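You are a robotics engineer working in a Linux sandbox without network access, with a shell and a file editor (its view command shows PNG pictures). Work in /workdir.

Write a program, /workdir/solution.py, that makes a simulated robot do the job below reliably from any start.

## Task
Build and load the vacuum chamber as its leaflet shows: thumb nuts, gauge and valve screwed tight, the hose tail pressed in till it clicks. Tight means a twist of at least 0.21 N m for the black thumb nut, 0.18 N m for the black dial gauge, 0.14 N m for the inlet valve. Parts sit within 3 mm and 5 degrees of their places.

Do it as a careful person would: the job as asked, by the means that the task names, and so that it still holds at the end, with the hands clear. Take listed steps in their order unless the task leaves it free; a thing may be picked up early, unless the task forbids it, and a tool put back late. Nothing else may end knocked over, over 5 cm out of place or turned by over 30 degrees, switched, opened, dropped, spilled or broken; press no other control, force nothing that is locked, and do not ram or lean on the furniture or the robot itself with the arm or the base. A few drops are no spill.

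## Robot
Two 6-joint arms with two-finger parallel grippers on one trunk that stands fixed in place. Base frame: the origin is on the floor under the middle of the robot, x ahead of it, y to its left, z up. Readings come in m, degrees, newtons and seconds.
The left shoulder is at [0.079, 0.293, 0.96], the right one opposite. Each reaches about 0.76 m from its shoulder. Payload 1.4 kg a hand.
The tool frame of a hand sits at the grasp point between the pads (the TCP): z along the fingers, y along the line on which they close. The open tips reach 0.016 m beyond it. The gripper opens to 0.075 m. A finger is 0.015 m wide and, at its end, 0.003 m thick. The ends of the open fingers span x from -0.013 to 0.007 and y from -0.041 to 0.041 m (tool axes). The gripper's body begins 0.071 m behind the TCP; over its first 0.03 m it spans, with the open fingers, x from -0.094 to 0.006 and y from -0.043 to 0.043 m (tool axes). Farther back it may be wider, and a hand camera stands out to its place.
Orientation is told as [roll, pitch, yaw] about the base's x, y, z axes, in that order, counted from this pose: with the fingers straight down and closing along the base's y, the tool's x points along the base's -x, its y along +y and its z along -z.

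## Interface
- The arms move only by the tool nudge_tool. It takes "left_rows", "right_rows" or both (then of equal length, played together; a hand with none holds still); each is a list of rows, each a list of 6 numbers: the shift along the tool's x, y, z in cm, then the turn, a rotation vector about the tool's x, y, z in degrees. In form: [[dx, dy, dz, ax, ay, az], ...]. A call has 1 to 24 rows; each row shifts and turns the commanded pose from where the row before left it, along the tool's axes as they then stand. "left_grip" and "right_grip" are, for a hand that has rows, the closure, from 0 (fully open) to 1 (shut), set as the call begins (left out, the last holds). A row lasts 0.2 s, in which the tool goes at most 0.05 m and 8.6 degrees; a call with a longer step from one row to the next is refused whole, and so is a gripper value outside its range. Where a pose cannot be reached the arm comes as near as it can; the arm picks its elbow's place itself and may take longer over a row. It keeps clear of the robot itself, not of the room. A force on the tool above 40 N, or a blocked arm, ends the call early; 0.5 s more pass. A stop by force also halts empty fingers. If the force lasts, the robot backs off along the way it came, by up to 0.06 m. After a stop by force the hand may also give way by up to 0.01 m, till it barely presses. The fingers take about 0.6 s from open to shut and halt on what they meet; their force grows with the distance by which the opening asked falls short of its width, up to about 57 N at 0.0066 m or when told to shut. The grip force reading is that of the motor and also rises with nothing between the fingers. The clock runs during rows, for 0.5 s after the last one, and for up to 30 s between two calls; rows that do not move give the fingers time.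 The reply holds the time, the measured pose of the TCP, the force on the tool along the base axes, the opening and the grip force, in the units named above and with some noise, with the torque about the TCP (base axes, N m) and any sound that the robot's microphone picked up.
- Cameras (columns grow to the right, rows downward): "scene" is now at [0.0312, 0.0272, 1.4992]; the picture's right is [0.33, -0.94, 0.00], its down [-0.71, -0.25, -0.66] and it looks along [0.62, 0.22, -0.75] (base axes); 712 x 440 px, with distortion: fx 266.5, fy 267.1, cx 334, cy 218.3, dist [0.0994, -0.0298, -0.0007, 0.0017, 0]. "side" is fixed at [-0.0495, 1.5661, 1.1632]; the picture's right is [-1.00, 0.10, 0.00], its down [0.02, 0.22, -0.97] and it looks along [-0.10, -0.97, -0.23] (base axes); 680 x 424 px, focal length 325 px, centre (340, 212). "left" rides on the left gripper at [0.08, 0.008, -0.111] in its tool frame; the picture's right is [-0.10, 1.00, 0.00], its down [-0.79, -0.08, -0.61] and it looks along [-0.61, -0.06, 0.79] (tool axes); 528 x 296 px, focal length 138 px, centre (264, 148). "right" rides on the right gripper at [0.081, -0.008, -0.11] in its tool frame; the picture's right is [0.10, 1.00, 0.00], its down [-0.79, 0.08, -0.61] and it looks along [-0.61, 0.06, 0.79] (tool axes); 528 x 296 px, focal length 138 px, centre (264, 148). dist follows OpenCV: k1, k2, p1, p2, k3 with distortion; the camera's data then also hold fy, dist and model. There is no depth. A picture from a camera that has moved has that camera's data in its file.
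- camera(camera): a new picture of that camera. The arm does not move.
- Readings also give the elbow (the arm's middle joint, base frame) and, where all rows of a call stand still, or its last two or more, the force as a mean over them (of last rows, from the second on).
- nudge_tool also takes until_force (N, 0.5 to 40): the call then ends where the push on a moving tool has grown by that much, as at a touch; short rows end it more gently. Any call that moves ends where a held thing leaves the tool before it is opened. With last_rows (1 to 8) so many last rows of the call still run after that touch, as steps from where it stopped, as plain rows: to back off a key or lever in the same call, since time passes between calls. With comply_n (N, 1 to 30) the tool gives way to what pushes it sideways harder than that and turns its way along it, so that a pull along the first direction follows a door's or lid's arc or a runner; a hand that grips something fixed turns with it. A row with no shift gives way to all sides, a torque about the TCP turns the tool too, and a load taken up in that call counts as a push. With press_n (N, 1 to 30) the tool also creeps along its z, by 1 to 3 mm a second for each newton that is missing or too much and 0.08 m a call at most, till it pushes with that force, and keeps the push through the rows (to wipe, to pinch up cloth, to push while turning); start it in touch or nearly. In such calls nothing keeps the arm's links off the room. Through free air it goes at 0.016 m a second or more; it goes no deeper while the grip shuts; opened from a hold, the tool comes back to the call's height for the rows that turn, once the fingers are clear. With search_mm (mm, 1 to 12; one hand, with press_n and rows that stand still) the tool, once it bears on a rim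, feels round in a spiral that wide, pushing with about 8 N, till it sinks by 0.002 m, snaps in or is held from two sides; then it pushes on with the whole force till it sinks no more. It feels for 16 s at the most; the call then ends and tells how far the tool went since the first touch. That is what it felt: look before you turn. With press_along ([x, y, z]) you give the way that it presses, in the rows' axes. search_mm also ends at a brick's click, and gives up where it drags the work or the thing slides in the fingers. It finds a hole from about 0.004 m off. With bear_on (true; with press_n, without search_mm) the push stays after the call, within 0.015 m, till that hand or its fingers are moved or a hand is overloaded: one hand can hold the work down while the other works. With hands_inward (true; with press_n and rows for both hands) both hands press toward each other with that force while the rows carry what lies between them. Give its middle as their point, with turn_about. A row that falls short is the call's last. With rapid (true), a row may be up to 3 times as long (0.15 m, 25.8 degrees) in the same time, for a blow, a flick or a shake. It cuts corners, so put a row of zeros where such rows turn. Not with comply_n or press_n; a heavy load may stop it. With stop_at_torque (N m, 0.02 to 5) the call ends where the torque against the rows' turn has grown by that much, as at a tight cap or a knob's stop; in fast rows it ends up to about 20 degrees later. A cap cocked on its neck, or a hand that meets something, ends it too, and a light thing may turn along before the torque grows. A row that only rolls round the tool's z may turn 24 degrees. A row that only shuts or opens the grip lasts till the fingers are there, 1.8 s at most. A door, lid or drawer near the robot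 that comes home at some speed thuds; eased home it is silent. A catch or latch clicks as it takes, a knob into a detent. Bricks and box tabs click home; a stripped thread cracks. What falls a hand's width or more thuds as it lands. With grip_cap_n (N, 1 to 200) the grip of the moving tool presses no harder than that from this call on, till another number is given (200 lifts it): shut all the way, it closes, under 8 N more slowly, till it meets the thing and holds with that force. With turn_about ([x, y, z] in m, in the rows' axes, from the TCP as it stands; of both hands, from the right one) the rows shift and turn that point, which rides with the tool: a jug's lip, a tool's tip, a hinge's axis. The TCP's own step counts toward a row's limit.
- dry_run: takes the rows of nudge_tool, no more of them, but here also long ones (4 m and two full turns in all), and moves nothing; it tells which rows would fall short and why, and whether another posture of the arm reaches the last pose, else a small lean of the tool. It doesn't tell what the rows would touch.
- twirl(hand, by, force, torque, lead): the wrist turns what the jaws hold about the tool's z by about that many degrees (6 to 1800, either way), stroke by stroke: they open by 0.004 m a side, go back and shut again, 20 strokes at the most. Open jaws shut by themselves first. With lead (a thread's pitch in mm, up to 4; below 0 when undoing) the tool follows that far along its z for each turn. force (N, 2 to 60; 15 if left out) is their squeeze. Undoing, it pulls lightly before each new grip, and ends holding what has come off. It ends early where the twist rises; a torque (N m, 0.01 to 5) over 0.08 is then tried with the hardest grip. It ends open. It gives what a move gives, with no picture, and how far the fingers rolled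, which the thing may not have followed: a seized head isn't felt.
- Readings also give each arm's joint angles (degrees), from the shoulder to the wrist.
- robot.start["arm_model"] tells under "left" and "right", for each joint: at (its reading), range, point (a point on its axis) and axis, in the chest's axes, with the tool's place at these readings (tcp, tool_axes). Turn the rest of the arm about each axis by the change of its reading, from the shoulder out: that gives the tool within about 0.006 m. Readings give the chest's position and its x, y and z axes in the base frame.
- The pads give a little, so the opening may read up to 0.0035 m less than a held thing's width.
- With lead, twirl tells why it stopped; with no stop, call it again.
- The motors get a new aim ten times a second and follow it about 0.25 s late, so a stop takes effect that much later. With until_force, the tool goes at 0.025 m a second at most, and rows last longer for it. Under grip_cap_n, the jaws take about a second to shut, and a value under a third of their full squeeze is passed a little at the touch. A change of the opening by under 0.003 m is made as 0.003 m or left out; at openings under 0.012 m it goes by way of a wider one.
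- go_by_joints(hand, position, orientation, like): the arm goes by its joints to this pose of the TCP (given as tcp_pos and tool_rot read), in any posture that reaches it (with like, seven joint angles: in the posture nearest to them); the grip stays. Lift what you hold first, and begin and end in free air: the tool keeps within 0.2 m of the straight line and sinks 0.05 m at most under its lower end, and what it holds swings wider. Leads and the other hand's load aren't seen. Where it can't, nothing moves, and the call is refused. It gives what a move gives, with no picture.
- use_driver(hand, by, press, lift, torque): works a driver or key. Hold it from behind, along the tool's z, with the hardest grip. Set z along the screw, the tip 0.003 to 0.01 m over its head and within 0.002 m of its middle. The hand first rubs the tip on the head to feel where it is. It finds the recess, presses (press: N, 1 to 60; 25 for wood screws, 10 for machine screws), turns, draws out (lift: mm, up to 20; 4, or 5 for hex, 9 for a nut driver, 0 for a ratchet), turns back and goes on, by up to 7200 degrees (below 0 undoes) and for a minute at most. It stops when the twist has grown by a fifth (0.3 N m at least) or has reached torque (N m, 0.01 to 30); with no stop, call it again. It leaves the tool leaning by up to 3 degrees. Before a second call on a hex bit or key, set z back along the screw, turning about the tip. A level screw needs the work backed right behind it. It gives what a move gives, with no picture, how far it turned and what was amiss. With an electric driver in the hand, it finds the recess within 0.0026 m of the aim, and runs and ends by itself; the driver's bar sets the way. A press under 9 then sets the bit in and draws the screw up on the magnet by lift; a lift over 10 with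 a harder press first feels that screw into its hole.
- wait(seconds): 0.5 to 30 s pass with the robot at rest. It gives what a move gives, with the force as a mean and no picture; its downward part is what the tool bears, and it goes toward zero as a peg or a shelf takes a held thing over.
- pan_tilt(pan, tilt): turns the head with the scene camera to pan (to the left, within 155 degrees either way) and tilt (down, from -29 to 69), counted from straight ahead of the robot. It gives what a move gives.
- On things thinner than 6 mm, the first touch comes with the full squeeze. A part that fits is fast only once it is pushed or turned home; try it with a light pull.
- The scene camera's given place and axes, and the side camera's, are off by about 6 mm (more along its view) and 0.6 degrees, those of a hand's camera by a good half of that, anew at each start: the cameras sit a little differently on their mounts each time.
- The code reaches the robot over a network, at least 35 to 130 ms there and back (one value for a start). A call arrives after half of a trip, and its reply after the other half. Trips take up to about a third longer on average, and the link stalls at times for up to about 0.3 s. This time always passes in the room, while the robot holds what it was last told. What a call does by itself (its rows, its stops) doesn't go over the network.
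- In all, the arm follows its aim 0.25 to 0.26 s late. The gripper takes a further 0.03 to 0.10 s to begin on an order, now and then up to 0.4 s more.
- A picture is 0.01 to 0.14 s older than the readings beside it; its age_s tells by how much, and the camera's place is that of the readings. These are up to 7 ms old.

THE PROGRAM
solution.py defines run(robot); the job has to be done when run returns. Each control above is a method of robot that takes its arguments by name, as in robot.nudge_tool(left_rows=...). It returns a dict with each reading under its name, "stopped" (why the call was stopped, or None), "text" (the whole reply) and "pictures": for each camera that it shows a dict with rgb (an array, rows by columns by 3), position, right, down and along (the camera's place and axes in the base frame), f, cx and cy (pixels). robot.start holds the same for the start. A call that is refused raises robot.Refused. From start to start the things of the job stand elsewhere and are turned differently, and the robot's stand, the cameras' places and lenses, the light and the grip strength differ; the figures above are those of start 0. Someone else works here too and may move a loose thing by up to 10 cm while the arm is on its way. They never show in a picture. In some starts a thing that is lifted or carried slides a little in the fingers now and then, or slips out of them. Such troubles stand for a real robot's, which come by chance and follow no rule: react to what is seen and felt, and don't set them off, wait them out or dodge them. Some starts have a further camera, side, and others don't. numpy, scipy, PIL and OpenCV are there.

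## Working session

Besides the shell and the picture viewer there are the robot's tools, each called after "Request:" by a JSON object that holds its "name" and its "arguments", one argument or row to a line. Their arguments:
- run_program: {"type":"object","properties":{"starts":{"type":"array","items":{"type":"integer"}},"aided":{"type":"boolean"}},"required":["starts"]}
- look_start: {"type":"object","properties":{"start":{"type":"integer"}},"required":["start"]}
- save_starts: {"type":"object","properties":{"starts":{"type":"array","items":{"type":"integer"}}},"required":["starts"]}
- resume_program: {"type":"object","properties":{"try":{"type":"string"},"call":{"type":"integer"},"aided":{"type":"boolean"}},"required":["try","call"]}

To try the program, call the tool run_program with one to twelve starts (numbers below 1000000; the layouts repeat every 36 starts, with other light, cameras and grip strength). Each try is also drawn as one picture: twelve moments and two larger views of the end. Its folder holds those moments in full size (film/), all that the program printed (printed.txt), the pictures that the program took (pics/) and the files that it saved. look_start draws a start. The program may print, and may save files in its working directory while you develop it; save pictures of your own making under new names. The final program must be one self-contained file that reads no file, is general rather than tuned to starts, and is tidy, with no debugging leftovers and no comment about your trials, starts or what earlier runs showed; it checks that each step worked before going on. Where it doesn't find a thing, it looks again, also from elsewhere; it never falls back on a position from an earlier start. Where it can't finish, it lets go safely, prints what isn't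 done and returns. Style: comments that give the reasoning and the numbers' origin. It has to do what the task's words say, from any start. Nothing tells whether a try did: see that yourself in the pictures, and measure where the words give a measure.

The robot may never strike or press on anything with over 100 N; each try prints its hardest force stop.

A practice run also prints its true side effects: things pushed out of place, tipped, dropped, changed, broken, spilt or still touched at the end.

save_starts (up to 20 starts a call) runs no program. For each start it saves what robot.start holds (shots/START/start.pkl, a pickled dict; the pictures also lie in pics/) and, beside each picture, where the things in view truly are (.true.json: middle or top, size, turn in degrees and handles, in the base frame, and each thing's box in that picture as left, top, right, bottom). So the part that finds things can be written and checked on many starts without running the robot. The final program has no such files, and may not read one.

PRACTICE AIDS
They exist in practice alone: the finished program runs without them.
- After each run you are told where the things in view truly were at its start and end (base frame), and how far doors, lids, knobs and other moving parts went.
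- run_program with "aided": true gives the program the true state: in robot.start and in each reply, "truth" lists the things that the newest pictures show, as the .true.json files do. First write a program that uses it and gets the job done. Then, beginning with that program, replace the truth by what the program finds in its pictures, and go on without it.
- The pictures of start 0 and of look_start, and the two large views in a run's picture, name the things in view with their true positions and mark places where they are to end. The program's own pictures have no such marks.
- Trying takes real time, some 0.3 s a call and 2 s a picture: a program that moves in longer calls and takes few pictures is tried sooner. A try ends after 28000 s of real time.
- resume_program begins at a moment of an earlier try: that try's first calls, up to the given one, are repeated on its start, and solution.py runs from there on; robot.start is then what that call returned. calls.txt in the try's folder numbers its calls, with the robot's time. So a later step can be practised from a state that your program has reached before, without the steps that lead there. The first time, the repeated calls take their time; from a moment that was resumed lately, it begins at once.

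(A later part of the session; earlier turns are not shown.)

```bash
cd /workdir && cat src/a_geometry.py src/b_shapes.py src/c_vision.py
```

```text
import copy
import itertools

import cv2
import numpy as np
from scipy.spatial import ConvexHull, cKDTree
from scipy.spatial.distance import cdist
from scipy.spatial.transform import Rotation

MM = 1e-3
DEG = np.pi / 180
EX, EY, EZ = np.eye(3)
FINGERS_DOWN = np.diag([-1.0, 1.0, -1.0])  # tool axes at roll = pitch = yaw = 0


class Failed(Exception):
    """A step, or one attempt at it, did not work out."""


# ---------------------------------------------------------------------------
# Poses: 4 x 4 matrices, in metres and radians; most helpers also take stacks.
# ---------------------------------------------------------------------------

def pose(rotation=None, at=(0, 0, 0)):
    T = np.eye(4)
    if rotation is not None:
        T[:3, :3] = rotation
    T[:3, 3] = at
    return T


def inverse(T):
    out = np.zeros_like(T)
    out[..., :3, :3] = np.swapaxes(T[..., :3, :3], -1, -2)
    out[..., :3, 3] = -np.einsum("...ji,...j->...i", T[..., :3, :3], T[..., :3, 3])
    out[..., 3, 3] = 1
    return out


def apply(T, points):
    return np.asarray(points, float) @ T[:3, :3].T + T[:3, 3]


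def turn(vector):
    return cv2.Rodrigues(np.asarray(vector, float))[0]


def turn_vector(rotation):
    return Rotation.from_matrix(rotation[..., :3, :3]).as_rotvec()


def flat(x=0.0, y=0.0, z=0.0, yaw=0.0):
    return pose(turn(yaw * EZ), (x, y, z))


def nudged(x):
    """The pose for a small shift x[:3] and turn x[3:]."""
    return pose(turn(x[3:]), x[:3])


def shifted(T, by):
    return pose(T[:3, :3], T[:3, 3] + by)


def lifted(T, by):
    return shifted(T, by * EZ)


def turned(T, vector):
    """T turned about its own origin, by a vector in the base's axes."""
    return pose(turn(vector) @ T[:3, :3], T[:3, 3])


def yaw_of(T):
    return np.arctan2(T[1, 0] - T[0, 1], T[0, 0] + T[1, 1])


def tilt_of(T):
    return np.arccos(np.clip(T[2, 2], -1, 1))


def wrapped(angle, period=2 * np.pi):
    return (angle + period / 2) % period - period / 2


def norm(v):
    return np.sqrt(np.sum(np.square(v), axis=-1))


def unit(v):
    return v / (norm(v)[..., None] + 1e-12)


def hand_axes(heading, lean=0.0, roll=0.0):
    """Fingers down, rolled about themselves, then leaned out toward `heading`."""
    return turn(heading * EZ) @ turn(-lean * EY) @ turn(roll * EZ) @ FINGERS_DOWN


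# ---------------------------------------------------------------------------
# Kinematics. The lengths are those of robot.start["arm_model"], turned to the
# posture with the upper arm upright, the forearm level and the fingers down.
# ---------------------------------------------------------------------------

JOINTS = [0, 1, 3, 4, 5, 6]  # the third of the seven angles read is a dummy
SQUARE = np.array([0, 0, 90, 90, 90, 0]) * DEG
LOWEST = np.array([-148, -88, 2, -88, 2, -118]) * DEG
HIGHEST = np.array([173, 118, 175, 88, 178, 118]) * DEG
SHOULDER = np.array([0.020, 0, 0])
UPPER_ARM = np.array([0, 0, 0.264])
FOREARM = np.array([0.245, 0, 0.060])
WRIST_DROP = np.array([0, 0, -0.074])
WRIST_TO_TCP = np.array([0.044, 0, 0.1663])  # tool axes


def about(axis, angle):
    """Stack of rotations about base axis 0, 1 or 2."""
    R = np.zeros(np.shape(angle) + (3, 3))
    i, j = (axis + 1) % 3, (axis + 2) % 3
    R[..., axis, axis] = 1
    R[..., i, i] = R[..., j, j] = np.cos(angle)
    R[..., j, i] = np.sin(angle)
    R[..., i, j] = -R[..., j, i]
    return R


class Chain:
    def __init__(self, side):
        self.sign = 1 if side == "left" else -1
        self.root = np.array([0.06, 0.3 * self.sign, 0.96])

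    def frames(self, q):
        """Tool pose, and a point on each joint's axis with its direction."""
        d, s = np.moveaxis(np.asarray(q) - SQUARE, -1, 0), self.sign
        r1 = about(2, -s * d[0])
        r2, r3, r4 = (r1 @ about(1, d[1:k].sum(0)) for k in (2, 3, 4))
        r5 = r4 @ about(0, s * d[4])
        tool = r5 @ about(2, s * d[5]) @ FINGERS_DOWN
        shoulder = self.root + r1 @ SHOULDER
        elbow = shoulder + r2 @ UPPER_ARM
        knuckle = elbow + r3 @ FOREARM
        wrist = knuckle + r4 @ WRIST_DROP
        T = np.zeros(d.shape[1:] + (4, 4))
        T[..., :3, :3], T[..., :3, 3], T[..., 3, 3] = tool, wrist + tool @ WRIST_TO_TCP, 1
        points = np.stack([self.root + 0 * wrist, shoulder, elbow, knuckle, wrist, wrist], -2)
        axes = np.stack([-s * r1[..., 2], r1[..., 1], r1[..., 1], r1[..., 1],
                         s * r4[..., 0], s * r5[..., 2]], -2)
        return T, points, axes

    def tool(self, q):
        return self.frames(q)[0]

    def jacobian(self, q, point=(0, 0, 0)):
        """Shift of a point (tool axes) and turn of the tool, per joint angle."""
        T, points, axes = self.frames(q)
        return np.vstack([np.cross(axes, apply(T, point) - points).T, axes.T])

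    def solve(self, T):
        """Elbow-up joint angles for tool poses; NaN where the arm is too short."""
        s = self.sign
        wrist = T[..., :3, 3] - T[..., :3, :3] @ WRIST_TO_TCP - self.root
        heading = np.arctan2(wrist[..., 1], wrist[..., 0])
        M = about(2, -heading) @ T[..., :3, :3] @ FINGERS_DOWN
        pitch = np.arctan2(M[..., 0, 2], M[..., 2, 2])
        out = norm(wrist[..., :2]) - SHOULDER[0] - WRIST_DROP[2] * np.sin(pitch)
        up = wrist[..., 2] - WRIST_DROP[2] * np.cos(pitch)
        a, b, c = UPPER_ARM[2], norm(FOREARM), np.hypot(out, up)
        with np.errstate(invalid="ignore"):
            q2 = np.arctan2(out, up) - np.arccos((a * a + c * c - b * b) / (2 * a * c))
            q3 = np.arccos((c * c - a * a - b * b) / (2 * a * b)) - np.arctan2(FOREARM[0], FOREARM[2])
        return SQUARE + np.stack([-s * heading, q2, q3, pitch - q2 - q3,
                                  -s * np.arcsin(np.clip(M[..., 1, 2], -1, 1)),
                                  s * np.arctan2(M[..., 1, 0], M[..., 1, 1])], -1)

    def wrist_load(self, q):
        """Torque of the hand's weight (about 1.1 kg) on the three wrist joints."""
        T, points, axes = self.frames(q)
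        middle = T[..., :3, 3] + T[..., :3, :3] @ np.array([-0.028, 0, -0.125])
        torque = np.sum(axes * np.cross(middle[..., None, :] - points, -11 * EZ), -1)
        return torque * np.array([0, 0, 0, 1, 1, 1])


# ---------------------------------------------------------------------------
# Solids. A part is a list of them; they give its edges for the cameras, tell
# what they hide, and how far a point is from them. Sizes are given in mm.
# `tone` is the change of colour from outside an outline to inside it, as
# (brightness, red - green, blue - brightness); None where it has no fixed sign.
# ---------------------------------------------------------------------------

def spaced(length, pitch=2 * MM, least=2):
    count = max(least, int(round(length / pitch)))
    return (np.arange(count) + 0.5) / count


def edge(points, along, face_a, face_b, eye):
    """Samples of an edge between two faces: place, way, inward way, faces seen."""
    seen = sum((np.sum(n * (eye - points), -1) > 0).astype(int) for n in (face_a, face_b))
    wide = lambda v: np.broadcast_to(v, points.shape)
    return np.column_stack([points, wide(along), wide(-(face_a + face_b)), seen])


class Solid:
    def __init__(self, z, at=(0, 0), frame=None, edges="tbs", tone=None, clear=False, weight=1.0):
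        self.low, self.high = z[0] * MM, z[1] * MM
        self.frame = pose(at=(at[0] * MM, at[1] * MM, 0)) if frame is None else frame
        self.local = inverse(self.frame)
        self.wanted, self.tone, self.clear, self.weight = edges, tone, clear, weight

    def moved(self, T):
        twin = copy.copy(self)
        twin.frame, twin.local = T @ self.frame, inverse(T @ self.frame)
        return twin

    def curves(self, eye):
        """The wanted edges: t(op), b(ottom), s(ides); T and B are those of a hole."""
        for c in self.edges(apply(self.local, eye)):
            R = self.frame[:3, :3].T
            yield np.column_stack([apply(self.frame, c[:, :3]), c[:, 3:6] @ R, c[:, 6:9] @ R, c[:, 9]])

    def hides(self, points, eye):
        p = apply(self.local, points)
        way = apply(self.local, eye) - p
        length = norm(way)
        way = way / length[:, None]
        rise = np.where(np.abs(way[:, 2]) < 1e-9, 1e-9, way[:, 2])
        a, b = (self.low + 2e-5 - p[:, 2]) / rise, (self.high - 2e-5 - p[:, 2]) / rise
        near, far = np.maximum(np.minimum(a, b), 0), np.minimum(np.maximum(a, b), length)
        return self.chord(p[:, :2], way[:, :2], near, far) > 0.2 * MM

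    def distance(self, points):
        p = apply(self.local, points)
        side = self.sideways(p[..., :2])
        ends = np.maximum(self.low - p[..., 2], p[..., 2] - self.high)
        return np.hypot(np.maximum(side, 0), np.maximum(ends, 0)) + np.minimum(np.maximum(side, ends), 0)


class Round(Solid):
    def __init__(self, radius, z, hole=0.0, **more):
        super().__init__(z, **more)
        self.radius, self.hole = radius * MM, hole * MM

    def edges(self, eye):
        rims = (("t", self.radius, self.high, 1, 1), ("b", self.radius, self.low, 1, -1),
                ("T", self.hole, self.high, -1, 1), ("B", self.hole, self.low, -1, -1))
        for key, radius, z, outward, upward in rims:
            if key in self.wanted:
                a = 2 * np.pi * spaced(2 * np.pi * np.sqrt(radius * 6 * MM), 1.2 * MM)
                out = np.column_stack([np.cos(a), np.sin(a), 0 * a])
                yield edge(radius * out + z * EZ, np.cross(EZ, out), outward * out, upward * EZ, eye)
        if "s" in self.wanted:
            z = self.low + spaced(self.high - self.low) * (self.high - self.low)
            for side in (1, -1):
                a = np.arctan2(eye[1], eye[0]) + side * np.arccos(min(1, self.radius / norm(eye[:2])))
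                out = np.array([np.cos(a), np.sin(a), 0])
                line = edge(self.radius * out + np.outer(z, EZ), EZ, out, out, eye)
                line[:, 9] = 1
                yield line

    def chord(self, p, way, near, far):
        a, b, c = np.sum(way * way, 1) + 1e-12, np.sum(p * way, 1), np.sum(p * p, 1)

        def within(radius):
            half = np.sqrt(np.maximum(b * b - a * (c - radius ** 2), 0))
            return np.maximum(np.minimum(far, (half - b) / a) - np.maximum(near, (-half - b) / a), 0)
        return within(self.radius - 2e-5) - (within(self.hole + 2e-5) if self.hole else 0)

    def sideways(self, p):
        r = norm(p)
        return np.maximum(r - self.radius, self.hole - r) if self.hole else r - self.radius

    def footprint(self):
        a = 2 * np.pi * spaced(2 * np.pi * self.radius, 12 * MM, 8)
        return self.radius * np.column_stack([np.cos(a), np.sin(a)])


class Glass(Round):
    """A clear tube. Each wall that the eye looks through adds to its tint: those steps are its edges."""

    def edges(self, eye):
        a = 2 * np.pi * spaced(1, 1 / 120)
        out = np.column_stack([np.cos(a), np.sin(a), 0 * a])
        near = out @ eye > self.radius
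        for z, upward in ((self.high, 1), (self.low, -1)):
            radius = np.where(near == (upward * (eye[2] - z) > 0), self.hole, self.radius)
            yield np.column_stack([radius[:, None] * out + z * EZ, np.cross(EZ, out), 0 * out - upward * EZ, 1 + 0 * a])
        yield from super().edges(eye)


class Prism(Solid):
    """A convex polygon, corners counterclockwise, drawn out along z."""

    def __init__(self, corners, z, **more):
        super().__init__(z, **more)
        self.corners = np.array(corners, float) * MM
        self.sides = np.roll(self.corners, -1, 0) - self.corners
        self.normals = unit(self.sides[:, ::-1] * [1, -1])
        self.offsets = np.sum(self.normals * self.corners, 1)

    def edges(self, eye):
        faces = np.column_stack([self.normals, 0 * self.offsets])
        for k, (corner, side) in enumerate(zip(self.corners, self.sides)):
            line = np.r_[corner, 0] + np.outer(spaced(norm(side), least=1), np.r_[side, 0])
            for key, z, upward in (("t", self.high, EZ), ("b", self.low, -EZ)):
                if key in self.wanted:
                    yield edge(line + z * EZ, unit(np.r_[side, 0]), faces[k], upward, eye)
            if "s" in self.wanted:
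                z = self.low + spaced(self.high - self.low) * (self.high - self.low)
                yield edge(np.r_[corner, 0] + np.outer(z, EZ), EZ, faces[k], faces[k - 1], eye)

    def chord(self, p, way, near, far):
        rate = way @ self.normals.T
        rate = np.where(np.abs(rate) < 1e-9, 1e-9, rate)
        t = (self.offsets - 2e-5 - p @ self.normals.T) / rate
        return (np.minimum(np.where(rate > 0, t, 9).min(1), far)
                - np.maximum(np.where(rate < 0, t, -9).max(1), near))

    def sideways(self, p):
        return (p @ self.normals.T - self.offsets).max(-1)

    def footprint(self):
        return np.vstack([c + np.outer(spaced(norm(s), 12 * MM, 1) - spaced(norm(s), 12 * MM, 1)[0], s)
                          for c, s in zip(self.corners, self.sides)])


def box(x, y, z, **more):
    return Prism([(x[0], y[0]), (x[1], y[0]), (x[1], y[1]), (x[0], y[1])], z, **more)


def hexagon(radius, z, start=0.0, **more):
    a = start + np.arange(6) * np.pi / 3
    return Prism(radius * np.column_stack([np.cos(a), np.sin(a)]), z, **more)


class Wire:
    """A bare outline that hides nothing; `inward` points to the part's side of it."""
    clear, weight = True, 1.0

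    def __init__(self, corners, inward, tone):
        self.corners, self.inward, self.tone = np.array(corners, float) * MM, np.array(inward, float), tone

    def curves(self, eye):
        for a, b in zip(self.corners, self.corners[1:]):
            line = a + np.outer(spaced(1, 0.125), b - a)
            yield np.column_stack([line, np.tile(np.r_[unit(b - a), self.inward, 1], (len(line), 1))])


# ---------------------------------------------------------------------------
# Pictures, and fitting a part's edges to them
# ---------------------------------------------------------------------------

def sample(image, pixels):
    shape = pixels.shape[:-1]
    u, v = pixels.reshape(shape[0], -1, 2).astype(np.float32).transpose(2, 0, 1)
    out = cv2.remap(image, u, v, cv2.INTER_CUBIC, borderMode=cv2.BORDER_REPLICATE)
    return out.reshape(shape + image.shape[2:])


class View:
    """One picture as a pinhole camera at the pose T (x right, y down, z ahead)."""

    def __init__(self, picture):
        self.f = picture["f"]
        self.middle = np.array([picture["cx"], picture["cy"]]) - 0.5  # counted from pixel centres
        self.K = np.array([[self.f, 0, self.middle[0]], [0, self.f, self.middle[1]], [0, 0, 1]])
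        self.rgb = np.ascontiguousarray(picture["rgb"])
        self.free = np.ones(self.rgb.shape[:2], np.uint8)  # 0 where the robot is in the way
        if "dist" in picture:
            lens = self.K.copy()
            lens[1, 1] = picture.get("fy", self.f)
            maps = cv2.initUndistortRectifyMap(lens, np.array(picture["dist"], float), None, self.K,
                                               self.free.shape[::-1], cv2.CV_32FC1)
            self.rgb = cv2.remap(self.rgb, *maps, cv2.INTER_CUBIC)
            self.free = cv2.erode(cv2.remap(self.free, *maps, cv2.INTER_NEAREST), np.ones((5, 5)))
        axes = np.array([picture["right"], picture["down"], picture["along"]]).T
        self.T = pose(Rotation.from_matrix(axes).as_matrix(), picture["position"])
        self.arm = self.shares = None
        self.hands = []  # other hands that stood in the picture, as (solids, pose)
        self.balance(np.ones(3))

    def balance(self, gains):
        self.balanced = rgb = self.rgb.astype(np.float32) * np.asarray(gains, np.float32)
        light = rgb.mean(2)
        self.colour = cv2.GaussianBlur(np.dstack([light, rgb[..., 0] - rgb[..., 1], rgb[..., 2] - light]),
                                       (0, 0), 0.5)
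        self.du, self.dv = (cv2.Scharr(self.colour, -1, *d) / 32 for d in ((1, 0), (0, 1)))

    def pixels(self, points):
        """Pixels of points in the camera's axes; those behind it land far outside."""
        ahead = points[..., 2:] > 0.01
        return np.where(ahead, points[..., :2] / np.maximum(points[..., 2:], 0.01) * self.f + self.middle, -99)

    def project(self, points):
        return self.pixels(apply(inverse(self.T), points))

    def rays(self, pixels):
        flat_rays = np.concatenate([(pixels - self.middle) / self.f, np.ones(pixels.shape[:-1] + (1,))], -1)
        return unit(flat_rays @ self.T[:3, :3].T)

    def usable(self, pixels):
        rows, columns = self.free.shape
        u, v = np.moveaxis(np.round(pixels).astype(int), -1, 0)
        inside = (u > 1) & (u < columns - 2) & (v > 1) & (v < rows - 2)
        return inside & (self.free[np.clip(v, 0, rows - 1), np.clip(u, 0, columns - 1)] > 0)

    def cover(self, points, margin=2):
        """Mark the convex hull of these points (camera axes) as not usable."""
        points = points[points[:, 2] > 0.011]
        if len(points) > 2:
            hull = cv2.convexHull(np.round(np.clip(self.pixels(points), -3000, 3000)).astype(np.int32))
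            cv2.fillConvexPoly(self.free, hull, 0)
            cv2.polylines(self.free, [hull], True, 0, 2 * margin)


def unhidden(points, eye, things):
    """Which points the eye sees past things, given as (solids, pose)."""
    shown = np.ones(len(points), bool)
    for solids, T in things:
        there, eye_there = apply(inverse(T), points), apply(inverse(T), eye)
        for solid in solids:
            if not solid.clear and shown.any():
                shown[shown] = ~solid.hides(there[shown], eye_there)
    return shown


class Outline:
    """The edges of solids at the pose T that a view can see, as short samples."""

    def __init__(self, view, solids, T, others=(), masked=True):
        self.view, self.to_camera = view, inverse(view.T) @ T
        eye = inverse(self.to_camera)[:3, 3]
        curves = [(s, c) for s in solids for c in s.curves(eye)]
        per_curve = lambda values: np.repeat(np.array(values, float), [len(c) for _, c in curves], 0)
        data = np.vstack([c for _, c in curves])
        points, along, inward, faces = data[:, :3], data[:, 3:6], data[:, 6:9], data[:, 9]
        pixels = self.pixels(points)
        shown = (faces > 0) | (per_curve([s.clear for s, _ in curves]) > 0)
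        shown[shown] = unhidden(points[shown], eye, [(solids, np.eye(4))])
        self.whole = max(shown.sum(), 1)
        shown &= view.usable(pixels) if masked else pixels[:, 0] > 0
        shown[shown] = unhidden(apply(T, points[shown]), view.T[:3, 3], [*others, *view.hands])
        # A crease close beside an outline would only be drawn to that stronger edge.
        crease = faces == 2
        if (shown & crease).any() and (shown & ~crease).any():
            gap = cKDTree(pixels[shown & ~crease]).query(pixels[shown & crease])[0]
            shown[shown & crease] = gap > 2.5
        step = self.pixels(points + 1e-4 * along) - pixels
        normals = unit(step[:, ::-1] * [1, -1])
        normals[np.sum(normals * (self.pixels(points + 1e-4 * inward) - pixels), 1) < 0] *= -1
        tones = per_curve([(0, 0, 0) if s.tone is None else s.tone for s, _ in curves])
        tones[crease] = 0
        # Samples closer than a pixel and a half share their evidence.
        weights = per_curve([s.weight for s, _ in curves]) * np.where(crease, 0.5, 1)
        weights *= np.clip(norm(step) * 1e4 * 1.5 * MM, 0.1, 1.5) / 1.5
        self.all_points, self.shown = points, shown
        self.points, self.at, self.normals = points[shown], pixels[shown], normals[shown]
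        self.tones, self.weights = tones[shown], weights[shown]
        self.curve = per_curve(range(len(curves)))[shown]

    def pixels(self, points):
        return self.view.pixels(apply(self.to_camera, points))

    def strength(self, gradient):
        """Edge strength from colour gradients (sample, position, channel)."""
        signed = np.einsum("npc,nc->np", gradient, self.tones)
        return np.where(self.tones.any(1)[:, None], signed, norm(gradient))

    def measure(self, reach):
        """Offset in pixels to the picture's edge along each normal, and its clarity."""
        offsets = np.arange(-reach - 0.5, reach + 0.75, 0.25)
        at = self.at[:, None] + offsets[:, None] * self.normals[:, None]
        own = (sample(self.view.du, at) * self.normals[:, None, :1]
               + sample(self.view.dv, at) * self.normals[:, None, 1:])
        # Pooling along the curve lifts faint edges over the grain and the wood's streaks.
        pooled, count = own.copy(), np.ones(len(own))
        for k in (1, 2):
            near = (self.curve[k:] == self.curve[:-k]) & (norm(self.at[k:] - self.at[:-k]) < 8)
            pooled[k:] += own[:-k] * near[:, None, None]
            pooled[:-k] += own[k:] * near[:, None, None]
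            count[k:] += near
            count[:-k] += near
        strength = np.maximum(self.strength(pooled / count[:, None, None]), 0)
        inner = strength[:, 1:-1]
        peaks = (inner >= strength[:, :-2]) & (inner > strength[:, 2:])
        merit = peaks * np.sqrt(inner) * np.exp(-(offsets[1:-1] / reach) ** 2)
        best, rows = merit.argmax(1) + 1, np.arange(len(merit))
        before, peak, after = (strength[rows, best + k] for k in (-1, 0, 1))
        offset = offsets[best] + 0.125 * (before - after) / np.minimum(before - 2 * peak + after, -1e-6)
        clarity = np.clip((peak - 1.5) / 6, 0, 1) * (merit.max(1) > 0)  # the grain gives about 1.5
        return np.where(clarity > 0, offset, 0), clarity

    def jacobian(self):
        """Pixels along the normals per shift and turn of the part, in its own axes."""
        p = apply(self.to_camera, self.points)
        slope = np.column_stack([self.normals, -np.sum(self.normals * p[:, :2], 1) / p[:, 2]])
        slope = (slope * self.view.f / p[:, 2:]) @ self.to_camera[:3, :3]
        return np.column_stack([slope, np.cross(self.points, slope)])

    def evidence(self, at):
        """How well edges run through the samples if they lay at these pixels (sample, trial, 2)."""
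        rows, columns = self.view.free.shape
        u, v = np.moveaxis(np.round(at).astype(int), -1, 0)
        u, v = np.clip(u, 0, columns - 1), np.clip(v, 0, rows - 1)
        du, dv, n = self.view.du[v, u], self.view.dv[v, u], self.normals[:, None]
        across = self.strength(du * n[..., :1] + dv * n[..., 1:])
        merit = np.clip(across - 0.5 * np.abs(self.strength(du * n[..., 1:] - dv * n[..., :1])), 0, 8)
        return self.weights @ merit / self.weights.sum()

    def best_shift(self, radius):
        """The shift in whole pixels that puts the outline on the most edges."""
        steps = np.arange(-radius, radius + 1)
        shifts = np.stack(np.meshgrid(steps, steps), -1).reshape(-1, 2)
        merit = self.evidence(self.at[:, None] + shifts) * (1 - 0.1 * (norm(shifts) / radius) ** 2)
        return shifts[merit.argmax()], merit.max()

    def best_slide(self, T, radius):
        """The same for a level shift of the part, which stands at T, by up to `radius`."""
        pixel = norm(apply(self.to_camera, self.points.mean(0))) / self.view.f
        steps = np.linspace(-radius, radius, 2 * int(min(radius / pixel, 25)) + 3)
        shifts = np.stack(np.meshgrid(steps, steps, 0), -1).reshape(-1, 3)
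        merit = self.evidence(self.pixels(self.points[:, None] + shifts @ T[:3, :3]))
        merit *= 1 - 0.1 * (norm(shifts) / radius) ** 2
        return shifts[merit.argmax()], merit.max()


def level_spread(T, spread):
    """The covariance, in the axes of T, of shifts (mm) and turns (degrees) along the base's axes."""
    to_part = np.kron(np.eye(2), T[:3, :3].T) * spread * np.repeat([MM, DEG], 3)
    return to_part @ to_part.T


class Fit:
    """A part's pose from its edges in some views, held toward a prior.

    `spread` is the prior's standard deviation of shift (mm) and turn (degrees) in the
    part's axes, or its covariance. `match` is the share of the visible edges that were
    found where the pose puts them, and `seen` the share of the part in the best view.
    """

    def __init__(self, views, solids, T, spread, others=(), reaches=(4, 3, 2, 1.5, 1.5), start=None,
                 masked=True):
        spread = np.array(spread, float)
        covariance = spread if spread.ndim == 2 else np.diag((spread * np.repeat([MM, DEG], 3)) ** 2)
        prior = np.linalg.inv(covariance)
        self.T, self.match, self.seen, self.information = T if start is None else start, 0.0, 0.0, prior
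        for reach in reaches:
            outlines = [Outline(view, solids, self.T, others, masked) for view in views]
            outlines = [o for o in outlines if len(o.at) > 5]
            if not outlines:
                self.match = self.seen = 0.0
                return
            offset, clarity = np.hstack([o.measure(reach) for o in outlines])
            J, weights = np.vstack([o.jacobian() for o in outlines]), np.hstack([o.weights for o in outlines])
            back = inverse(self.T) @ T
            pull, step = prior @ np.r_[back[:3, 3], turn_vector(back)], np.zeros(6)
            for _ in range(6):
                miss = offset - J @ step
                # Neighbouring samples share their errors, so each counts as 0.7 px, not 0.3.
                w = weights * clarity / (1 + (miss / (0.4 * reach)) ** 2) ** 2 / 0.7 ** 2
                self.information = J.T @ (J * w[:, None]) + prior
                step = np.linalg.solve(self.information, J.T @ (w * offset) + pull)
            self.T = self.T @ nudged(step)
            self.match = weights @ (clarity * (np.abs(miss) < 0.7)) / weights.sum()
            self.seen = max(len(o.at) / o.whole for o in outlines)
```

```bash
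cd /workdir && cat src/d_arm.py src/f_parts.py
```

```text
# ---------------------------------------------------------------------------
# One arm: its true pose, and moves that allow for its soft, sticky joints.
# A joint is a spring with dry friction: it trails its aim by a fixed angle while
# it slides and stands still inside that band. So the rows are worked out in joint
# space, with the aim led by that angle, and end with the aim in the band's middle.
# ---------------------------------------------------------------------------

TRAIL = np.array([0.55, 1.45, 1.05, 1.25, 1.0, 0.8]) * DEG  # aim minus reading, sliding
DRAG = np.array([0.2, 0.2, 0.2, 1.0, 1.0, 1.0])  # viscous lag, in rows
STIFFNESS = np.array([80.0, 80, 80, 10, 10, 10])  # N m / rad
FLEX = np.array([0, 0, 0, 0.35, 0.6, 0.6]) * DEG  # bend past the encoder, per N m
WEIGHTS = {"tube": 2.1, "lid": 3.5, "sinker": 1.2, "gauge": 1.0, "valve": 0.8}  # N, felt at the wrist
FULL_OPENING = 75 * MM
ROW_SHIFT, ROW_TURN, CALL_ROWS = 0.049, 8.4 * DEG, 24  # just inside the limits of nudge_tool


class Link:
    """The robot's calls, keeping the newest readings and the sounds heard."""

    def __init__(self, robot):
        self.robot, self.readings, self.sounds = robot, dict(robot.start), ""

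    def call(self, name, **arguments):
        try:
            reply = getattr(self.robot, name)(**arguments)
        except self.robot.Refused as refusal:
            raise Failed(f"{name} was refused: {refusal}") from None
        self.readings.update(reply)
        self.sounds += str(reply.get("heard") or "")
        return reply

    def heard(self, *words):
        """Whether there was such a sound since this was last asked."""
        sounds, self.sounds = self.sounds, ""
        return any(word in sounds for word in words)


class Arm:
    def __init__(self, link, side):
        self.link, self.side, self.chain, self.as_read = link, side, Chain(side), Chain(side)
        self.offsets = np.zeros(6)  # true minus read joint angles; see Calibration
        self.aim, self.astray = self.read(), True  # the joint angles aimed at; whether that is only a guess
        self.mount = inverse(self.chain.tool(self.aim)) @ View(link.readings["pictures"][side]).T
        self.friction = np.column_stack([np.zeros(6), TRAIL])  # per joint: middle and half width of its band
        self.doubt = np.tile(np.diag([0.4 * DEG, 0.15 * DEG]) ** 2, (6, 1, 1))
        self.kick = np.full((6, 2), 1.3) * TRAIL[:, None]  # pulse that just frees a joint, each way
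        self.closure, self.held, self.grasp = 0.0, None, None
        self.corrections = {}  # by kind of anchor: the last one that its camera needed
        self.in_hand = self.as_taken = np.eye(4)  # the held part in the tool's axes: now, and when gripped

    def reading(self, name):
        return np.array(self.link.readings[f"{self.side}_{name}"])

    def read(self):
        """The angles are read to 0.1 degrees and the TCP to 0.1 mm; together they give about 0.03."""
        q = self.reading("joint angles")[JOINTS] * DEG
        T, J = self.as_read.tool(q), self.as_read.jacobian(q)
        axes = Rotation.from_euler("xyz", self.reading("tool_rot"), degrees=True).as_matrix() @ FINGERS_DOWN
        miss = np.r_[np.zeros(6), 4 * (self.reading("tcp_pos") - T[:3, 3]), turn_vector(axes @ T[:3, :3].T)]
        return q + np.linalg.lstsq(np.vstack([np.eye(6), 4 * J[:3], J[3:]]), miss, rcond=None)[0]

    def error(self, q):
        return self.offsets + FLEX * self.chain.wrist_load(q)

    @property
    def q(self):
        read = self.read()
        return read + self.error(read)

    @property
    def tool(self):
        return self.chain.tool(self.q)

    @property
    def opening(self):
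        return float(self.reading("opening"))

    @property
    def part(self):
        return self.tool @ self.in_hand

    @property
    def holds(self):
        return self.held is not None and self.opening > max(1 * MM, self.grasp.width - 5 * MM)

    def room(self, q):
        """The least angle between true joint angles and the ends of their ranges; -1 if unreachable."""
        read = q - self.offsets
        room = np.minimum(read - LOWEST, HIGHEST - read)
        room[..., 2] -= 20 * DEG  # the elbow is straight at 14 degrees, and of no use near there
        return np.nan_to_num(room.min(-1), nan=-1.0)

    def send(self, aims, **options):
        """Play joint aims as rows, split where a step is too long."""
        aims = np.clip(np.vstack([self.aim, aims]), LOWEST + 0.2 * DEG, HIGHEST - 0.2 * DEG)
        aims[0], aims[:, 2] = self.aim, np.maximum(aims[:, 2], 17 * DEG)
        while True:
            poses = self.chain.tool(aims)
            steps = inverse(poses[:-1]) @ poses[1:]
            counts = np.maximum(norm(steps[:, :3, 3]) / ROW_SHIFT, norm(turn_vector(steps)) / ROW_TURN)
            counts = np.ceil(counts / (3 if options.get("rapid") else 1))
            if counts.max() <= 1:
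                break
            aims = np.vstack([aims[0]] + [np.linspace(a, b, max(int(n), 1) + 1)[1:]
                                          for a, b, n in zip(aims, aims[1:], counts)])
        rows = np.column_stack([steps[:, :3, 3] * 100, turn_vector(steps) / DEG]).tolist()
        for first in range(0, len(rows), CALL_ROWS):
            reply = self.link.call("nudge_tool", **{f"{self.side}_rows": rows[first:first + CALL_ROWS],
                                                    f"{self.side}_grip": self.closure}, **options)
            if reply["stopped"] or "out of reach" in reply["text"]:
                self.aim, self.astray = self.read(), True
                raise Failed(f"the {self.side} arm was stopped: {reply['stopped'] or 'out of reach'}")
        self.aim = aims[-1]

    def realign(self):
        """After a stop the robot aims at where the arm then stood, which is not read. An absolute move sets it anew."""
        if self.astray:
            self.aim, self.astray = self.read(), False
            self.link.call("go_by_joints", hand=self.side, position=self.reading("tcp_pos").tolist(),
                           orientation=self.reading("tool_rot").tolist(), like=self.reading("joint angles").tolist())

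    def bearing(self, q):
        """How far the joints give under the weight of what the hand holds."""
        if not self.held:
            return np.zeros(6)
        middle = apply(self.in_hand, self.held.corners.mean(0))
        return self.chain.jacobian(q, middle)[2] * WEIGHTS.get(self.held.kind, 0) / STIFFNESS

    def neutral(self, read):
        """The aim that lies in the middle of the joints' bands at these readings."""
        return read + self.friction[:, 0] + self.bearing(read)

    def follow(self, path, push=None, at=(0, 0, 0), hold=2, wait=False, learn=True, **options):
        """Run along true joint angles, one a row.

        `push` is a wrench (tool on work, at a point of the tool) to build up on the way and keep,
        or several, spread evenly over the rows. With `wait`, the fingers get to their opening first.
        """
        start = self.read()
        path = np.vstack([start, path - self.error(np.asarray(path))])
        still = np.abs(path - start).max(0) < 0.1 * DEG
        path[:, still] = start[still]
        steps = np.diff(path, axis=0)
        speed = np.vstack([0 * start, (steps[:-1] + steps[1:]) / 2, 0 * start])
        way = np.zeros_like(path)
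        for k in range(len(steps)):
            moving = np.clip(steps[k] / (0.03 * DEG), -1, 1)
            way[k + 1] = np.where(np.abs(moving) < 1, np.clip(way[k] + moving, -1, 1), moving)
        way[0] = way[1]
        aims = np.array([self.neutral(q) for q in path]) + self.friction[:, 1] * way + DRAG * speed
        aims = np.vstack([aims] + [aims[-1]] * hold)
        if push is not None:
            knots = np.array(push if np.ndim(push) == 2 else (np.zeros(6), push))
            rows = np.linspace(0, len(knots) - 1, len(aims))
            wrenches = np.column_stack([np.interp(rows, range(len(knots)), part) for part in knots.T])
            reads = [*path, *[path[-1]] * hold]
            aims = aims + [w @ self.chain.jacobian(q, at) / STIFFNESS for q, w in zip(reads, wrenches)]
        else:
            aims = np.vstack([aims, self.neutral(path[-1])])
        self.send(np.vstack([*[self.aim] * wait, aims]), **options)
        if push is not None or self.astray or not learn:
            return
        end = self.read()
        slid = (np.sum(steps[-4:] * way[-1], 0) > 0.2 * DEG) & (np.abs(end - start) > 0.15 * DEG)
        self.learn(path[-1] - end, way[-1], slid & (np.abs(way[-1]) == 1))

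    def learn(self, short, way, slid):
        """Kalman update of each joint's band from how far it fell short; the band drifts with posture."""
        self.doubt[:, 0, 0] += (0.1 * DEG) ** 2
        for j in np.flatnonzero(slid):
            h = np.array([1, way[j]])
            gain = self.doubt[j] @ h / (h @ self.doubt[j] @ h + (0.15 * DEG) ** 2)
            self.friction[j] += gain * np.clip(short[j], -DEG, DEG)
            self.doubt[j] -= np.outer(gain, h @ self.doubt[j])
        self.friction[:, 0] = np.clip(self.friction[:, 0], -DEG, DEG)  # more than that is a touch, not friction

    def timed(self, path, pace):
        """Rows along a joint path with a soft start and stop; `pace` is metres per row."""
        poses = self.chain.tool(path)
        steps = inverse(poses[:-1]) @ poses[1:]
        length = np.r_[0, np.cumsum(np.maximum(norm(steps[:, :3, 3]), 0.3 * norm(turn_vector(steps))) + 1e-9)]
        count = int(length[-1] / pace) + 2
        speed = np.minimum(np.minimum(np.arange(count) + 1, count - np.arange(count)), 3.0)
        at = np.cumsum(speed) / speed.sum() * length[-1]
        return np.column_stack([np.interp(at, length, joint) for joint in path.T])

    def line(self, goal, start=None, count=12):
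        """Joint angles along the straight way of the tool to a pose."""
        start = self.tool if start is None else start
        share = np.linspace(0, 1, count)[:, None]
        poses = np.tile(np.eye(4), (count, 1, 1))
        poses[:, :3, 3] = start[:3, 3] + share * (goal[:3, 3] - start[:3, 3])
        poses[:, :3, :3] = start[:3, :3] @ Rotation.from_rotvec(share * turn_vector(inverse(start) @ goal)).as_matrix()
        return self.chain.solve(poses)

    def move(self, goal, pace=0.008, **options):
        path = self.line(goal)
        if np.isnan(path).any() or self.room(path[-1]) < -0.5 * DEG:
            raise Failed(f"out of the {self.side} arm's reach")
        self.follow(self.timed(path, pace), **options)

    def rise(self, by):
        """Straight up, as far as the arm reaches. Far out the shoulder sticks hardest, so the height is checked."""
        goal = shifted(self.tool, by * EZ)
        for extra in (0, 2 * MM, 6 * MM):
            path = self.line(shifted(goal, extra * EZ))
            path = path[np.cumprod(self.room(path) > min(0, self.room(path[0]) - DEG)) > 0]
            if len(path) > 1 and goal[2, 3] - self.tool[2, 3] > min(5 * MM, by / 3):
                self.follow(self.timed(path, max(0.008, by / 12)))

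    def rest(self, rows=1):
        """Put the aim in the middle of the bands where the arm stands: it then presses on nothing."""
        self.send([self.neutral(self.read())] * rows)

    def bear(self, read, point, force):
        """Aim past the posture `read`, so that a point of the tool presses with this force."""
        aim = self.neutral(read) + force @ self.chain.jacobian(read, point)[:3] / STIFFNESS
        self.send(np.vstack([np.linspace(self.aim, aim, 5)[1:], aim, aim]))

    def set_opening(self, opening):
        """The fingers go there as the next move begins."""
        self.closure = float(np.clip(1 - opening / FULL_OPENING, 0, 1))

    def grip(self, opening, **options):
        self.set_opening(opening)
        self.send([self.aim] * 2, **options)

    def swung(self, q, point, height):
        """Joint angles with a point of the tool brought to a height by the shoulder alone."""
        q = q.copy()
        for _ in range(3):
            q[1] += (height - apply(self.chain.tool(q), point)[2]) / self.chain.jacobian(q, point)[2, 1]
        return q

    def dip(self, point, height):
        """Send a point of the tool toward a height by the shoulder alone: the other joints stay stuck, so the way
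        is known. It presses with about 0.4 N for each millimetre it is kept from. Returns the angle still missing."""
        start = self.q
        end = self.swung(start, point, height)
        self.follow(self.timed(np.linspace(start, end, 5), 0.005), learn=False)
        return end[1] - self.q[1]

    def swing_to(self, point, height):
        """The same through free air, till it is there. A short way takes a little more, to free the joint."""
        way = np.sign(height - apply(self.tool, point)[2])
        for extra in np.array([0, 0.7, 2, 4.5]) * MM:
            left = (height - apply(self.tool, point)[2]) * way
            if left < (1.1 if way < 0 else 2) * MM:
                return
            short = self.dip(point, height + way * extra)
            note("      sank", left * way * 1000, short / DEG, self.friction[1] / DEG)  #dev
            if way < 0 and left > 4 * MM and not extra:  # this tells the shoulder's friction here and now
                self.friction[1, 0] = np.clip(self.friction[1, 0] + 0.8 * np.clip(short, -0.5 * DEG, 0.5 * DEG), -DEG, DEG)

    def landing(self, frame, goal):
        """Where a dip to the height of `goal` would bring a frame of the tool."""
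        return self.chain.tool(self.swung(self.q, frame[:3, 3], goal[2, 3])) @ frame

    def landing_miss(self, frame, goal):
        """Shift (x, y) and yaw from there to the goal."""
        landed = self.landing(frame, goal)
        return np.r_[goal[:2, 3] - landed[:2, 3], turn_vector(goal @ inverse(landed))[2]]

    def jog(self, frame, miss, lever, least):
        """One small step of a frame of the tool by `miss`; yaw counts as much as it moves a point at `lever`.

        The big joints jump by millimetres when they break free. The wrist's joints, given
        one-row pulses, step by about 0.45 of what the pulse has over their breakaway.
        """
        before, size = self.read(), 3 if lever else 2
        J = self.chain.jacobian(self.q, frame[:3, 3])[[0, 1, 5]] * [[1], [1], [lever]]
        joints = max(([3, 4, 5][:size], [3, 0, 5][:size], [2, 4, 5][:size]),
                     key=lambda some: abs(np.linalg.det(J[:size, some])) * (4 if some[:2] == [3, 4] else 1))
        want, pulse = np.zeros(6), np.zeros(6)
        want[joints] = np.linalg.solve(J[:size, joints], (miss * [1, 1, lever])[:size])
        joints = [j for j in joints if norm(J[:, j] * want[j]) > least]
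        for j in joints:
            pulse[j] = np.sign(want[j]) * (self.kick[j, int(want[j] > 0)] + 2.0 * min(abs(want[j]), DEG))
        middle, after = self.neutral(before), np.clip(want, -0.5 * DEG, 0.5 * DEG)
        self.send([middle + pulse, middle + after])
        moved = self.read() - before
        for j in joints:
            short = min(abs(want[j]), DEG) - moved[j] * np.sign(want[j])
            stuck = abs(moved[j]) < 0.06 * DEG
            self.kick[j, int(want[j] > 0)] += np.clip(0.8 * short + 0.1 * DEG * stuck, -0.4 * DEG, 0.4 * DEG)
        self.kick = np.clip(self.kick, 0.3 * TRAIL[:, None], 2.5 * TRAIL[:, None])

    def trim(self, frame, goal, within, lever=0.0, tries=6):
        """Bring the landing miss under `within`."""
        for _ in range(tries):
            miss = self.landing_miss(frame, goal)
            if norm(miss * [1, 1, lever]) < within:
                return
            self.jog(frame, miss, lever, within / 2)

    def hover(self, frame, goal, height, aside=1.0):
        """The tool's pose from which sinking by `height` brings a frame of the tool to `goal`.

        That way is slanted; it is cut short where it would begin more than `aside` off the upright.
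        """
        q = self.chain.solve(goal @ inverse(frame))
        if self.room(q) < -0.5 * DEG:
            raise Failed(f"out of the {self.side} arm's reach")
        way = self.chain.jacobian(q, frame[:3, 3])[:3, 1]
        height = min(height, aside * abs(way[2]) / (norm(way[:2]) + 1e-6))
        return self.chain.tool(self.swung(q, frame[:3, 3], goal[2, 3] + height))

    def look(self):
        view = View(self.link.call("camera", camera=self.side)["pictures"][self.side])
        view.arm, view.read, view.opening = self, self.read(), self.opening
        self.locate(view)
        for hull in hand_hulls(view.opening):
            view.cover(apply(inverse(self.mount), hull))
        return view

    def locate(self, view):
        view.tool = self.chain.tool(view.read + self.error(view.read))
        view.T = view.tool @ self.mount


# The finger in the tool's axes (mm), measured with both hands' cameras: at each z the
# x of its back edge and its thickness. Its front face is at x = 6, its pad is flat.
FINGER = np.array([(14.5, -9.8, 1.9), (8, -15.8, 3.1), (0, -21.6, 4.6), (-10, -28.1, 6.2),
                   (-25, -37.2, 12.4), (-45, -50.9, 20.8), (-71, -94, 24)])
FINGER_FRONT, FINGER_END = 6.0, 15.4
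PAD_THICKNESS = 0.9  # the fingers look that much farther out than the opening reads
DARK = (-1, 0, 0)


def finger_outline(opening):
    wires, pad = [], opening / MM / 2 + PAD_THICKNESS
    for side in (1, -1):
        if pad > 10:
            wires.append(Wire([(x, side * pad, z) for z, x, _ in FINGER[:6]], (0, side, 0), DARK))
        wires.append(Wire([(FINGER_FRONT, side * (pad + t), z) for z, _, t in FINGER[:6]], (0, -side, 0), DARK))
        wires.append(Wire([(FINGER_FRONT, side * (pad + y), FINGER_END) for y in (0.3, 1.5)], -EZ, DARK))
    return wires


def hand_hulls(opening):
    """Convex pieces of the hand that stand in its own camera's picture."""
    pad = opening / MM / 2 + PAD_THICKNESS
    hulls = [list(itertools.product((-94, 8), (-46, 46), (-71, -100))),
             list(itertools.product((-80, 20), (-36, 36), (-85, -135)))]
    for side, first in itertools.product((1, -1), range(len(FINGER) - 1)):
        hulls.append([(x, side * (pad + y), z + (z > 10)) for z, back, thick in FINGER[first:first + 2]
                      for x, y in ((back, 0), (FINGER_FRONT, 0), (FINGER_FRONT, thick))])
    return [np.array(hull, float) * MM for hull in hulls]


def hand_solids(opening, sign):
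    """The hand as it hides things from other cameras, in the tool's axes."""
    sideways, pad = pose(turn(-90 * DEG * EX)), opening / MM / 2 + PAD_THICKNESS
    solids = [box((-95, 9), (-45, 45), (-100, -70)), Round(33, (-220, -100), at=(-44, 0)),
              box((68, 106), (8 * sign - 22, 8 * sign + 22), (-138, -100)), box((0, 70), (-10, 18), (-128, -112))]
    for (z0, back0, _), (z1, back1, thick) in ((FINGER[0], FINGER[3]), (FINGER[3], FINGER[5]), (FINGER[5], FINGER[6])):
        corners = [(back0 - 1, -z0 - 1.5), (FINGER_FRONT + 1, -z0 - 1.5), (FINGER_FRONT + 1, -z1), (back1 - 1, -z1)]
        solids += [Prism(corners, y, frame=sideways) for y in ((pad, pad + thick), (-pad - thick, -pad))]
    return solids


# ---------------------------------------------------------------------------
# The parts. Sizes (mm) were measured from close-up pictures. A part's origin is the
# middle of the face it stands on; the base's label and the gauge's dial face its -y.
# ---------------------------------------------------------------------------

TABLE = 0.74
LIGHT, BLUE, RED = (0.87, -0.35, 0.35), (-0.4, -0.5, 0.8), (-0.3, 0.95, 0)
STEEL_ON_BLUE, STEEL_ON_WOOD, BRASS = (0.94, 0.2, -0.3), (0, -0.7, 0.7), (0, 0.5, -0.85)
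HAZE = (-0.3, -3, 1.5)  # the tube's tint is faint, so it counts threefold
FLOOR, ROD_TOP, VALVE_TOP = 12.8, 160, 43.7
RODS = [(0, 74), (-56.7, -47.6), (56.7, -47.6)]
POCKETS = (-24, 0, 24)
PORTS = {"gauge": (-32, 0), "valve": (32, 0)}


def mark(radius, z, **more):
    """A circle drawn on a face: the mouth of a hole."""
    return Round(radius, (z - 0.1, z), edges="t", clear=True, **more)


def base_solids():
    solids = [Round(88, (0, FLOOR), tone=BLUE),
              Round(46.25, (FLOOR, 26.3), hole=43.65, edges="tT", tone=STEEL_ON_BLUE),
              box((-30.2, 30.2), (-76, -70.1), (FLOOR, 12.9), edges="t", tone=STEEL_ON_BLUE)]
    for side in (1, -1):
        solids.append(box((-30, 30), (-1.6, 1.6), (FLOOR, 20.7), at=(0, 17.75 * side), edges="t", tone=STEEL_ON_BLUE))
        solids.append(box((-1.7, 1.7), (-8, 8), (FLOOR, 20.7), at=(40.3 * side, 0), edges="t", tone=STEEL_ON_BLUE))
    for at in RODS:
        solids += [hexagon(7.6, (FLOOR, 18.4), at=at, edges="t", tone=STEEL_ON_BLUE),
                   Round(3.9, (18.4, 132), at=at, edges="s"), Round(3.9, (132, ROD_TOP), at=at, edges="ts")]
    return solids


def lid_solids():
    a = np.arange(72) * 5 * DEG
    circle = np.column_stack([np.cos(a), np.sin(a)])
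    rim = np.vstack([63 * circle] + [14.1 * circle[::3] + at for at in RODS])
    solids = [Prism(rim[ConvexHull(rim).vertices], (0, 6), edges="t", tone=STEEL_ON_WOOD)]
    solids += [mark(4.6, 6, at=at, tone=DARK) for at in RODS]
    for at in PORTS.values():
        solids += [Round(18.3, (6, 6.5), at=at, edges="t", tone=BRASS), hexagon(15, (6.5, 16), at=at, edges=""),
                   mark(7, 14.7, at=at, tone=DARK)]
    return solids


def cradle_walls():
    return ([box((-37.5, 37.5), (-2, 2), (0, 20), at=(0, 13 * side)) for side in (1, -1)]
            + [box((-1.2, 1.2), (-15, 15), (0, 20), at=(x, 0)) for x in (-36.3, -12, 12, 36.3)]
            + [box((-37.5, 37.5), (-15, 15), (0, 4))])


def gauge_solids():
    dial = pose(turn(90 * DEG * EX), (0, 0, 42 * MM))
    return [Round(26, (-11, 11), frame=dial), box((-6.7, 6.7), (-6.7, 6.7), (3, 17), edges="s"),
            Round(9.8, (0, 3), edges="bs"), Round(6.4, (-12, 0), edges="bs")]


def valve_solids():
    return [hexagon(11.5, (0, 8), edges="bs"), Round(11, (8, 30), edges="s"), Round(9.5, (30, VALVE_TOP), edges="ts"),
            mark(5, VALVE_TOP, tone=DARK), box((-16.5, 16.5), (-20, -15.2), (13, 23), tone=RED),
            Round(6.4, (-12, 0), edges="bs")]


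TRAY_TOP = 18
PEGS = [(55.7 * k, 0) for k in range(-2, 3)]
TRAY_PLACES = [("washer", (*at, 26)) for at in PEGS[:3]] + [("ring", (*at, 26)) for at in PEGS[3:]] + [
    ("gauge", (-105.4, 65.5, TRAY_TOP)), ("valve", (-47.8, 65.5, TRAY_TOP)), ("tail", (-4, 65.5, TRAY_TOP))] + [
    ("blank", (37.1 + 44.5 * k, 65.5, 5)) for k in range(3)]

# kind: (solids as the cameras see them, how many times it repeats in a full turn; 0 for round)
SHAPES = {
    "base": (base_solids(), 1),
    "black gasket": ([Round(59.8, (0, 4), hole=48.5, edges="tbTB", tone=DARK)], 0),
    "cradle": ([box((-37.5, 37.5), (-15, 15), (0, 20), tone=LIGHT)] + [
        box((-10.2, 10.2), (-10.5, 10.5), (19.9, 20), at=(x, 0), edges="t", tone=DARK, clear=True) for x in POCKETS], 2),
    "blank": ([box((-10, 10), (-10, 10), (0, 80))], 4),
    "sinker": ([box((-38.8, 38.8), (-14.8, 14.8), (0, 12), edges="ts"), Round(6.5, (12, 24), edges="ts")], 2),
    "tube": ([Glass(54, (0, 110), hole=48.8, edges="s", tone=HAZE, clear=True)], 0),
    "red gasket": ([Round(59.8, (0, 10), hole=46.8, edges="tbT", tone=RED)], 0),
    "lid": (lid_solids(), 1),
    "washer": ([Round(11, (0, 2), edges=""), mark(11, 2.1), mark(4.45, 2.1)], 0),
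    "nut": ([Round(14.8, (5.9, 15.4), tone=DARK), Round(8, (0, 5.9), edges=""), mark(4, 15.4, tone=DARK)], 0),
    "ring": ([Round(10, (0, 3), hole=6.8, edges="tbT", tone=BLUE)], 0),
    "gauge": (gauge_solids(), 1),
    "valve": (valve_solids(), 1),
    "tail": ([Round(7, (0, 9)), Round(4, (9, 33), edges="ts"), Round(4.4, (-12, 0), edges="bs")], 0),
    "rod": ([Round(3.9, (-12, 0), edges="s"), mark(3.9, 0.05)], 0),  # its free end
    "port": ([Round(13, (-9.5, -1.3), edges=""), mark(7, -1.25, tone=DARK)], 0),  # its top
    "tray": ([box((-141, 147), (-26, 93.4), (0, TRAY_TOP), edges="tb")], 1),
}
BODIES = {  # where what a finger meets differs from what a camera sees
    "cradle": cradle_walls(),
    "tube": SHAPES["tube"][0],
    "battens": [Round(70, (0, 8))],  # under the black gasket; a fingertip may rest on them
    "clutter": [box((190, 600), (-60, 130), (0, 45)), box((170, 600), (130, 400), (0, 100))],  # right of the tray
    "tray": SHAPES["tray"][0] + [Round(5.5, (TRAY_TOP, 26), at=at) for at in PEGS],
}
PLAINNESS = {"tube": 0.5, "lid": 0.65, "valve": 0.65, "gauge": 0.65}  # how well its edges show, where not fully


class Thing:
    """A part or an obstacle, at the pose T."""

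    def __init__(self, kind, T, body=None):
        self.kind, self.T = kind, T
        self.solids, self.symmetry = SHAPES.get(kind, ([], 1))
        self.body = body or BODIES.get(kind) or [s for s in self.solids if not s.clear]
        self.corners = np.vstack([apply(s.frame, np.column_stack([ring, np.full(len(ring), z)]))
                                  for s in self.body for ring in [s.footprint()]
                                  for z in np.linspace(s.low, s.high, int((s.high - s.low) / 0.03) + 2)])
        self.bounds, self.plainness = (self.corners.min(0), self.corners.max(0)), PLAINNESS.get(kind, 1)
        self.fitted = self.on_tray = False  # built into the chamber; still in its place on the tray
        self.slack = self.twist = 0.0  # of a screw: its way down to its seat; the last twist read on it

    @property
    def toppled(self):
        return tilt_of(self.T) > 25 * DEG

    def distance(self, points, far):
        """Distance of points from the thing; any over `far` may be given as too small, but not under it."""
        p = apply(inverse(self.T), points)
        distance = norm(np.maximum(np.maximum(self.bounds[0] - p, p - self.bounds[1]), 0))
        near = distance < far
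        if near.any():
            distance[near] = np.min([s.distance(p[near]) for s in self.body], 0)
        return distance

    def shadow_distance(self, points):
        """Distance of points from the thing as seen from above; negative inside its outline."""
        hull = ConvexHull(apply(self.T, self.corners)[:, :2]).equations
        return (points[..., :2] @ hull[:, :2].T + hull[:, 2]).max(-1)

    def yaws(self, step=10 * DEG):
        """The turns about its own axis that leave it looking the same."""
        return np.arange(0, 2 * np.pi - 1e-6, 2 * np.pi / self.symmetry if self.symmetry else step)


def tray_parts(tray):
    parts = [Thing(kind, tray.T @ pose(at=np.array(at) * MM)) for kind, at in TRAY_PLACES]
    for part in parts:
        part.on_tray = True
    return parts
```

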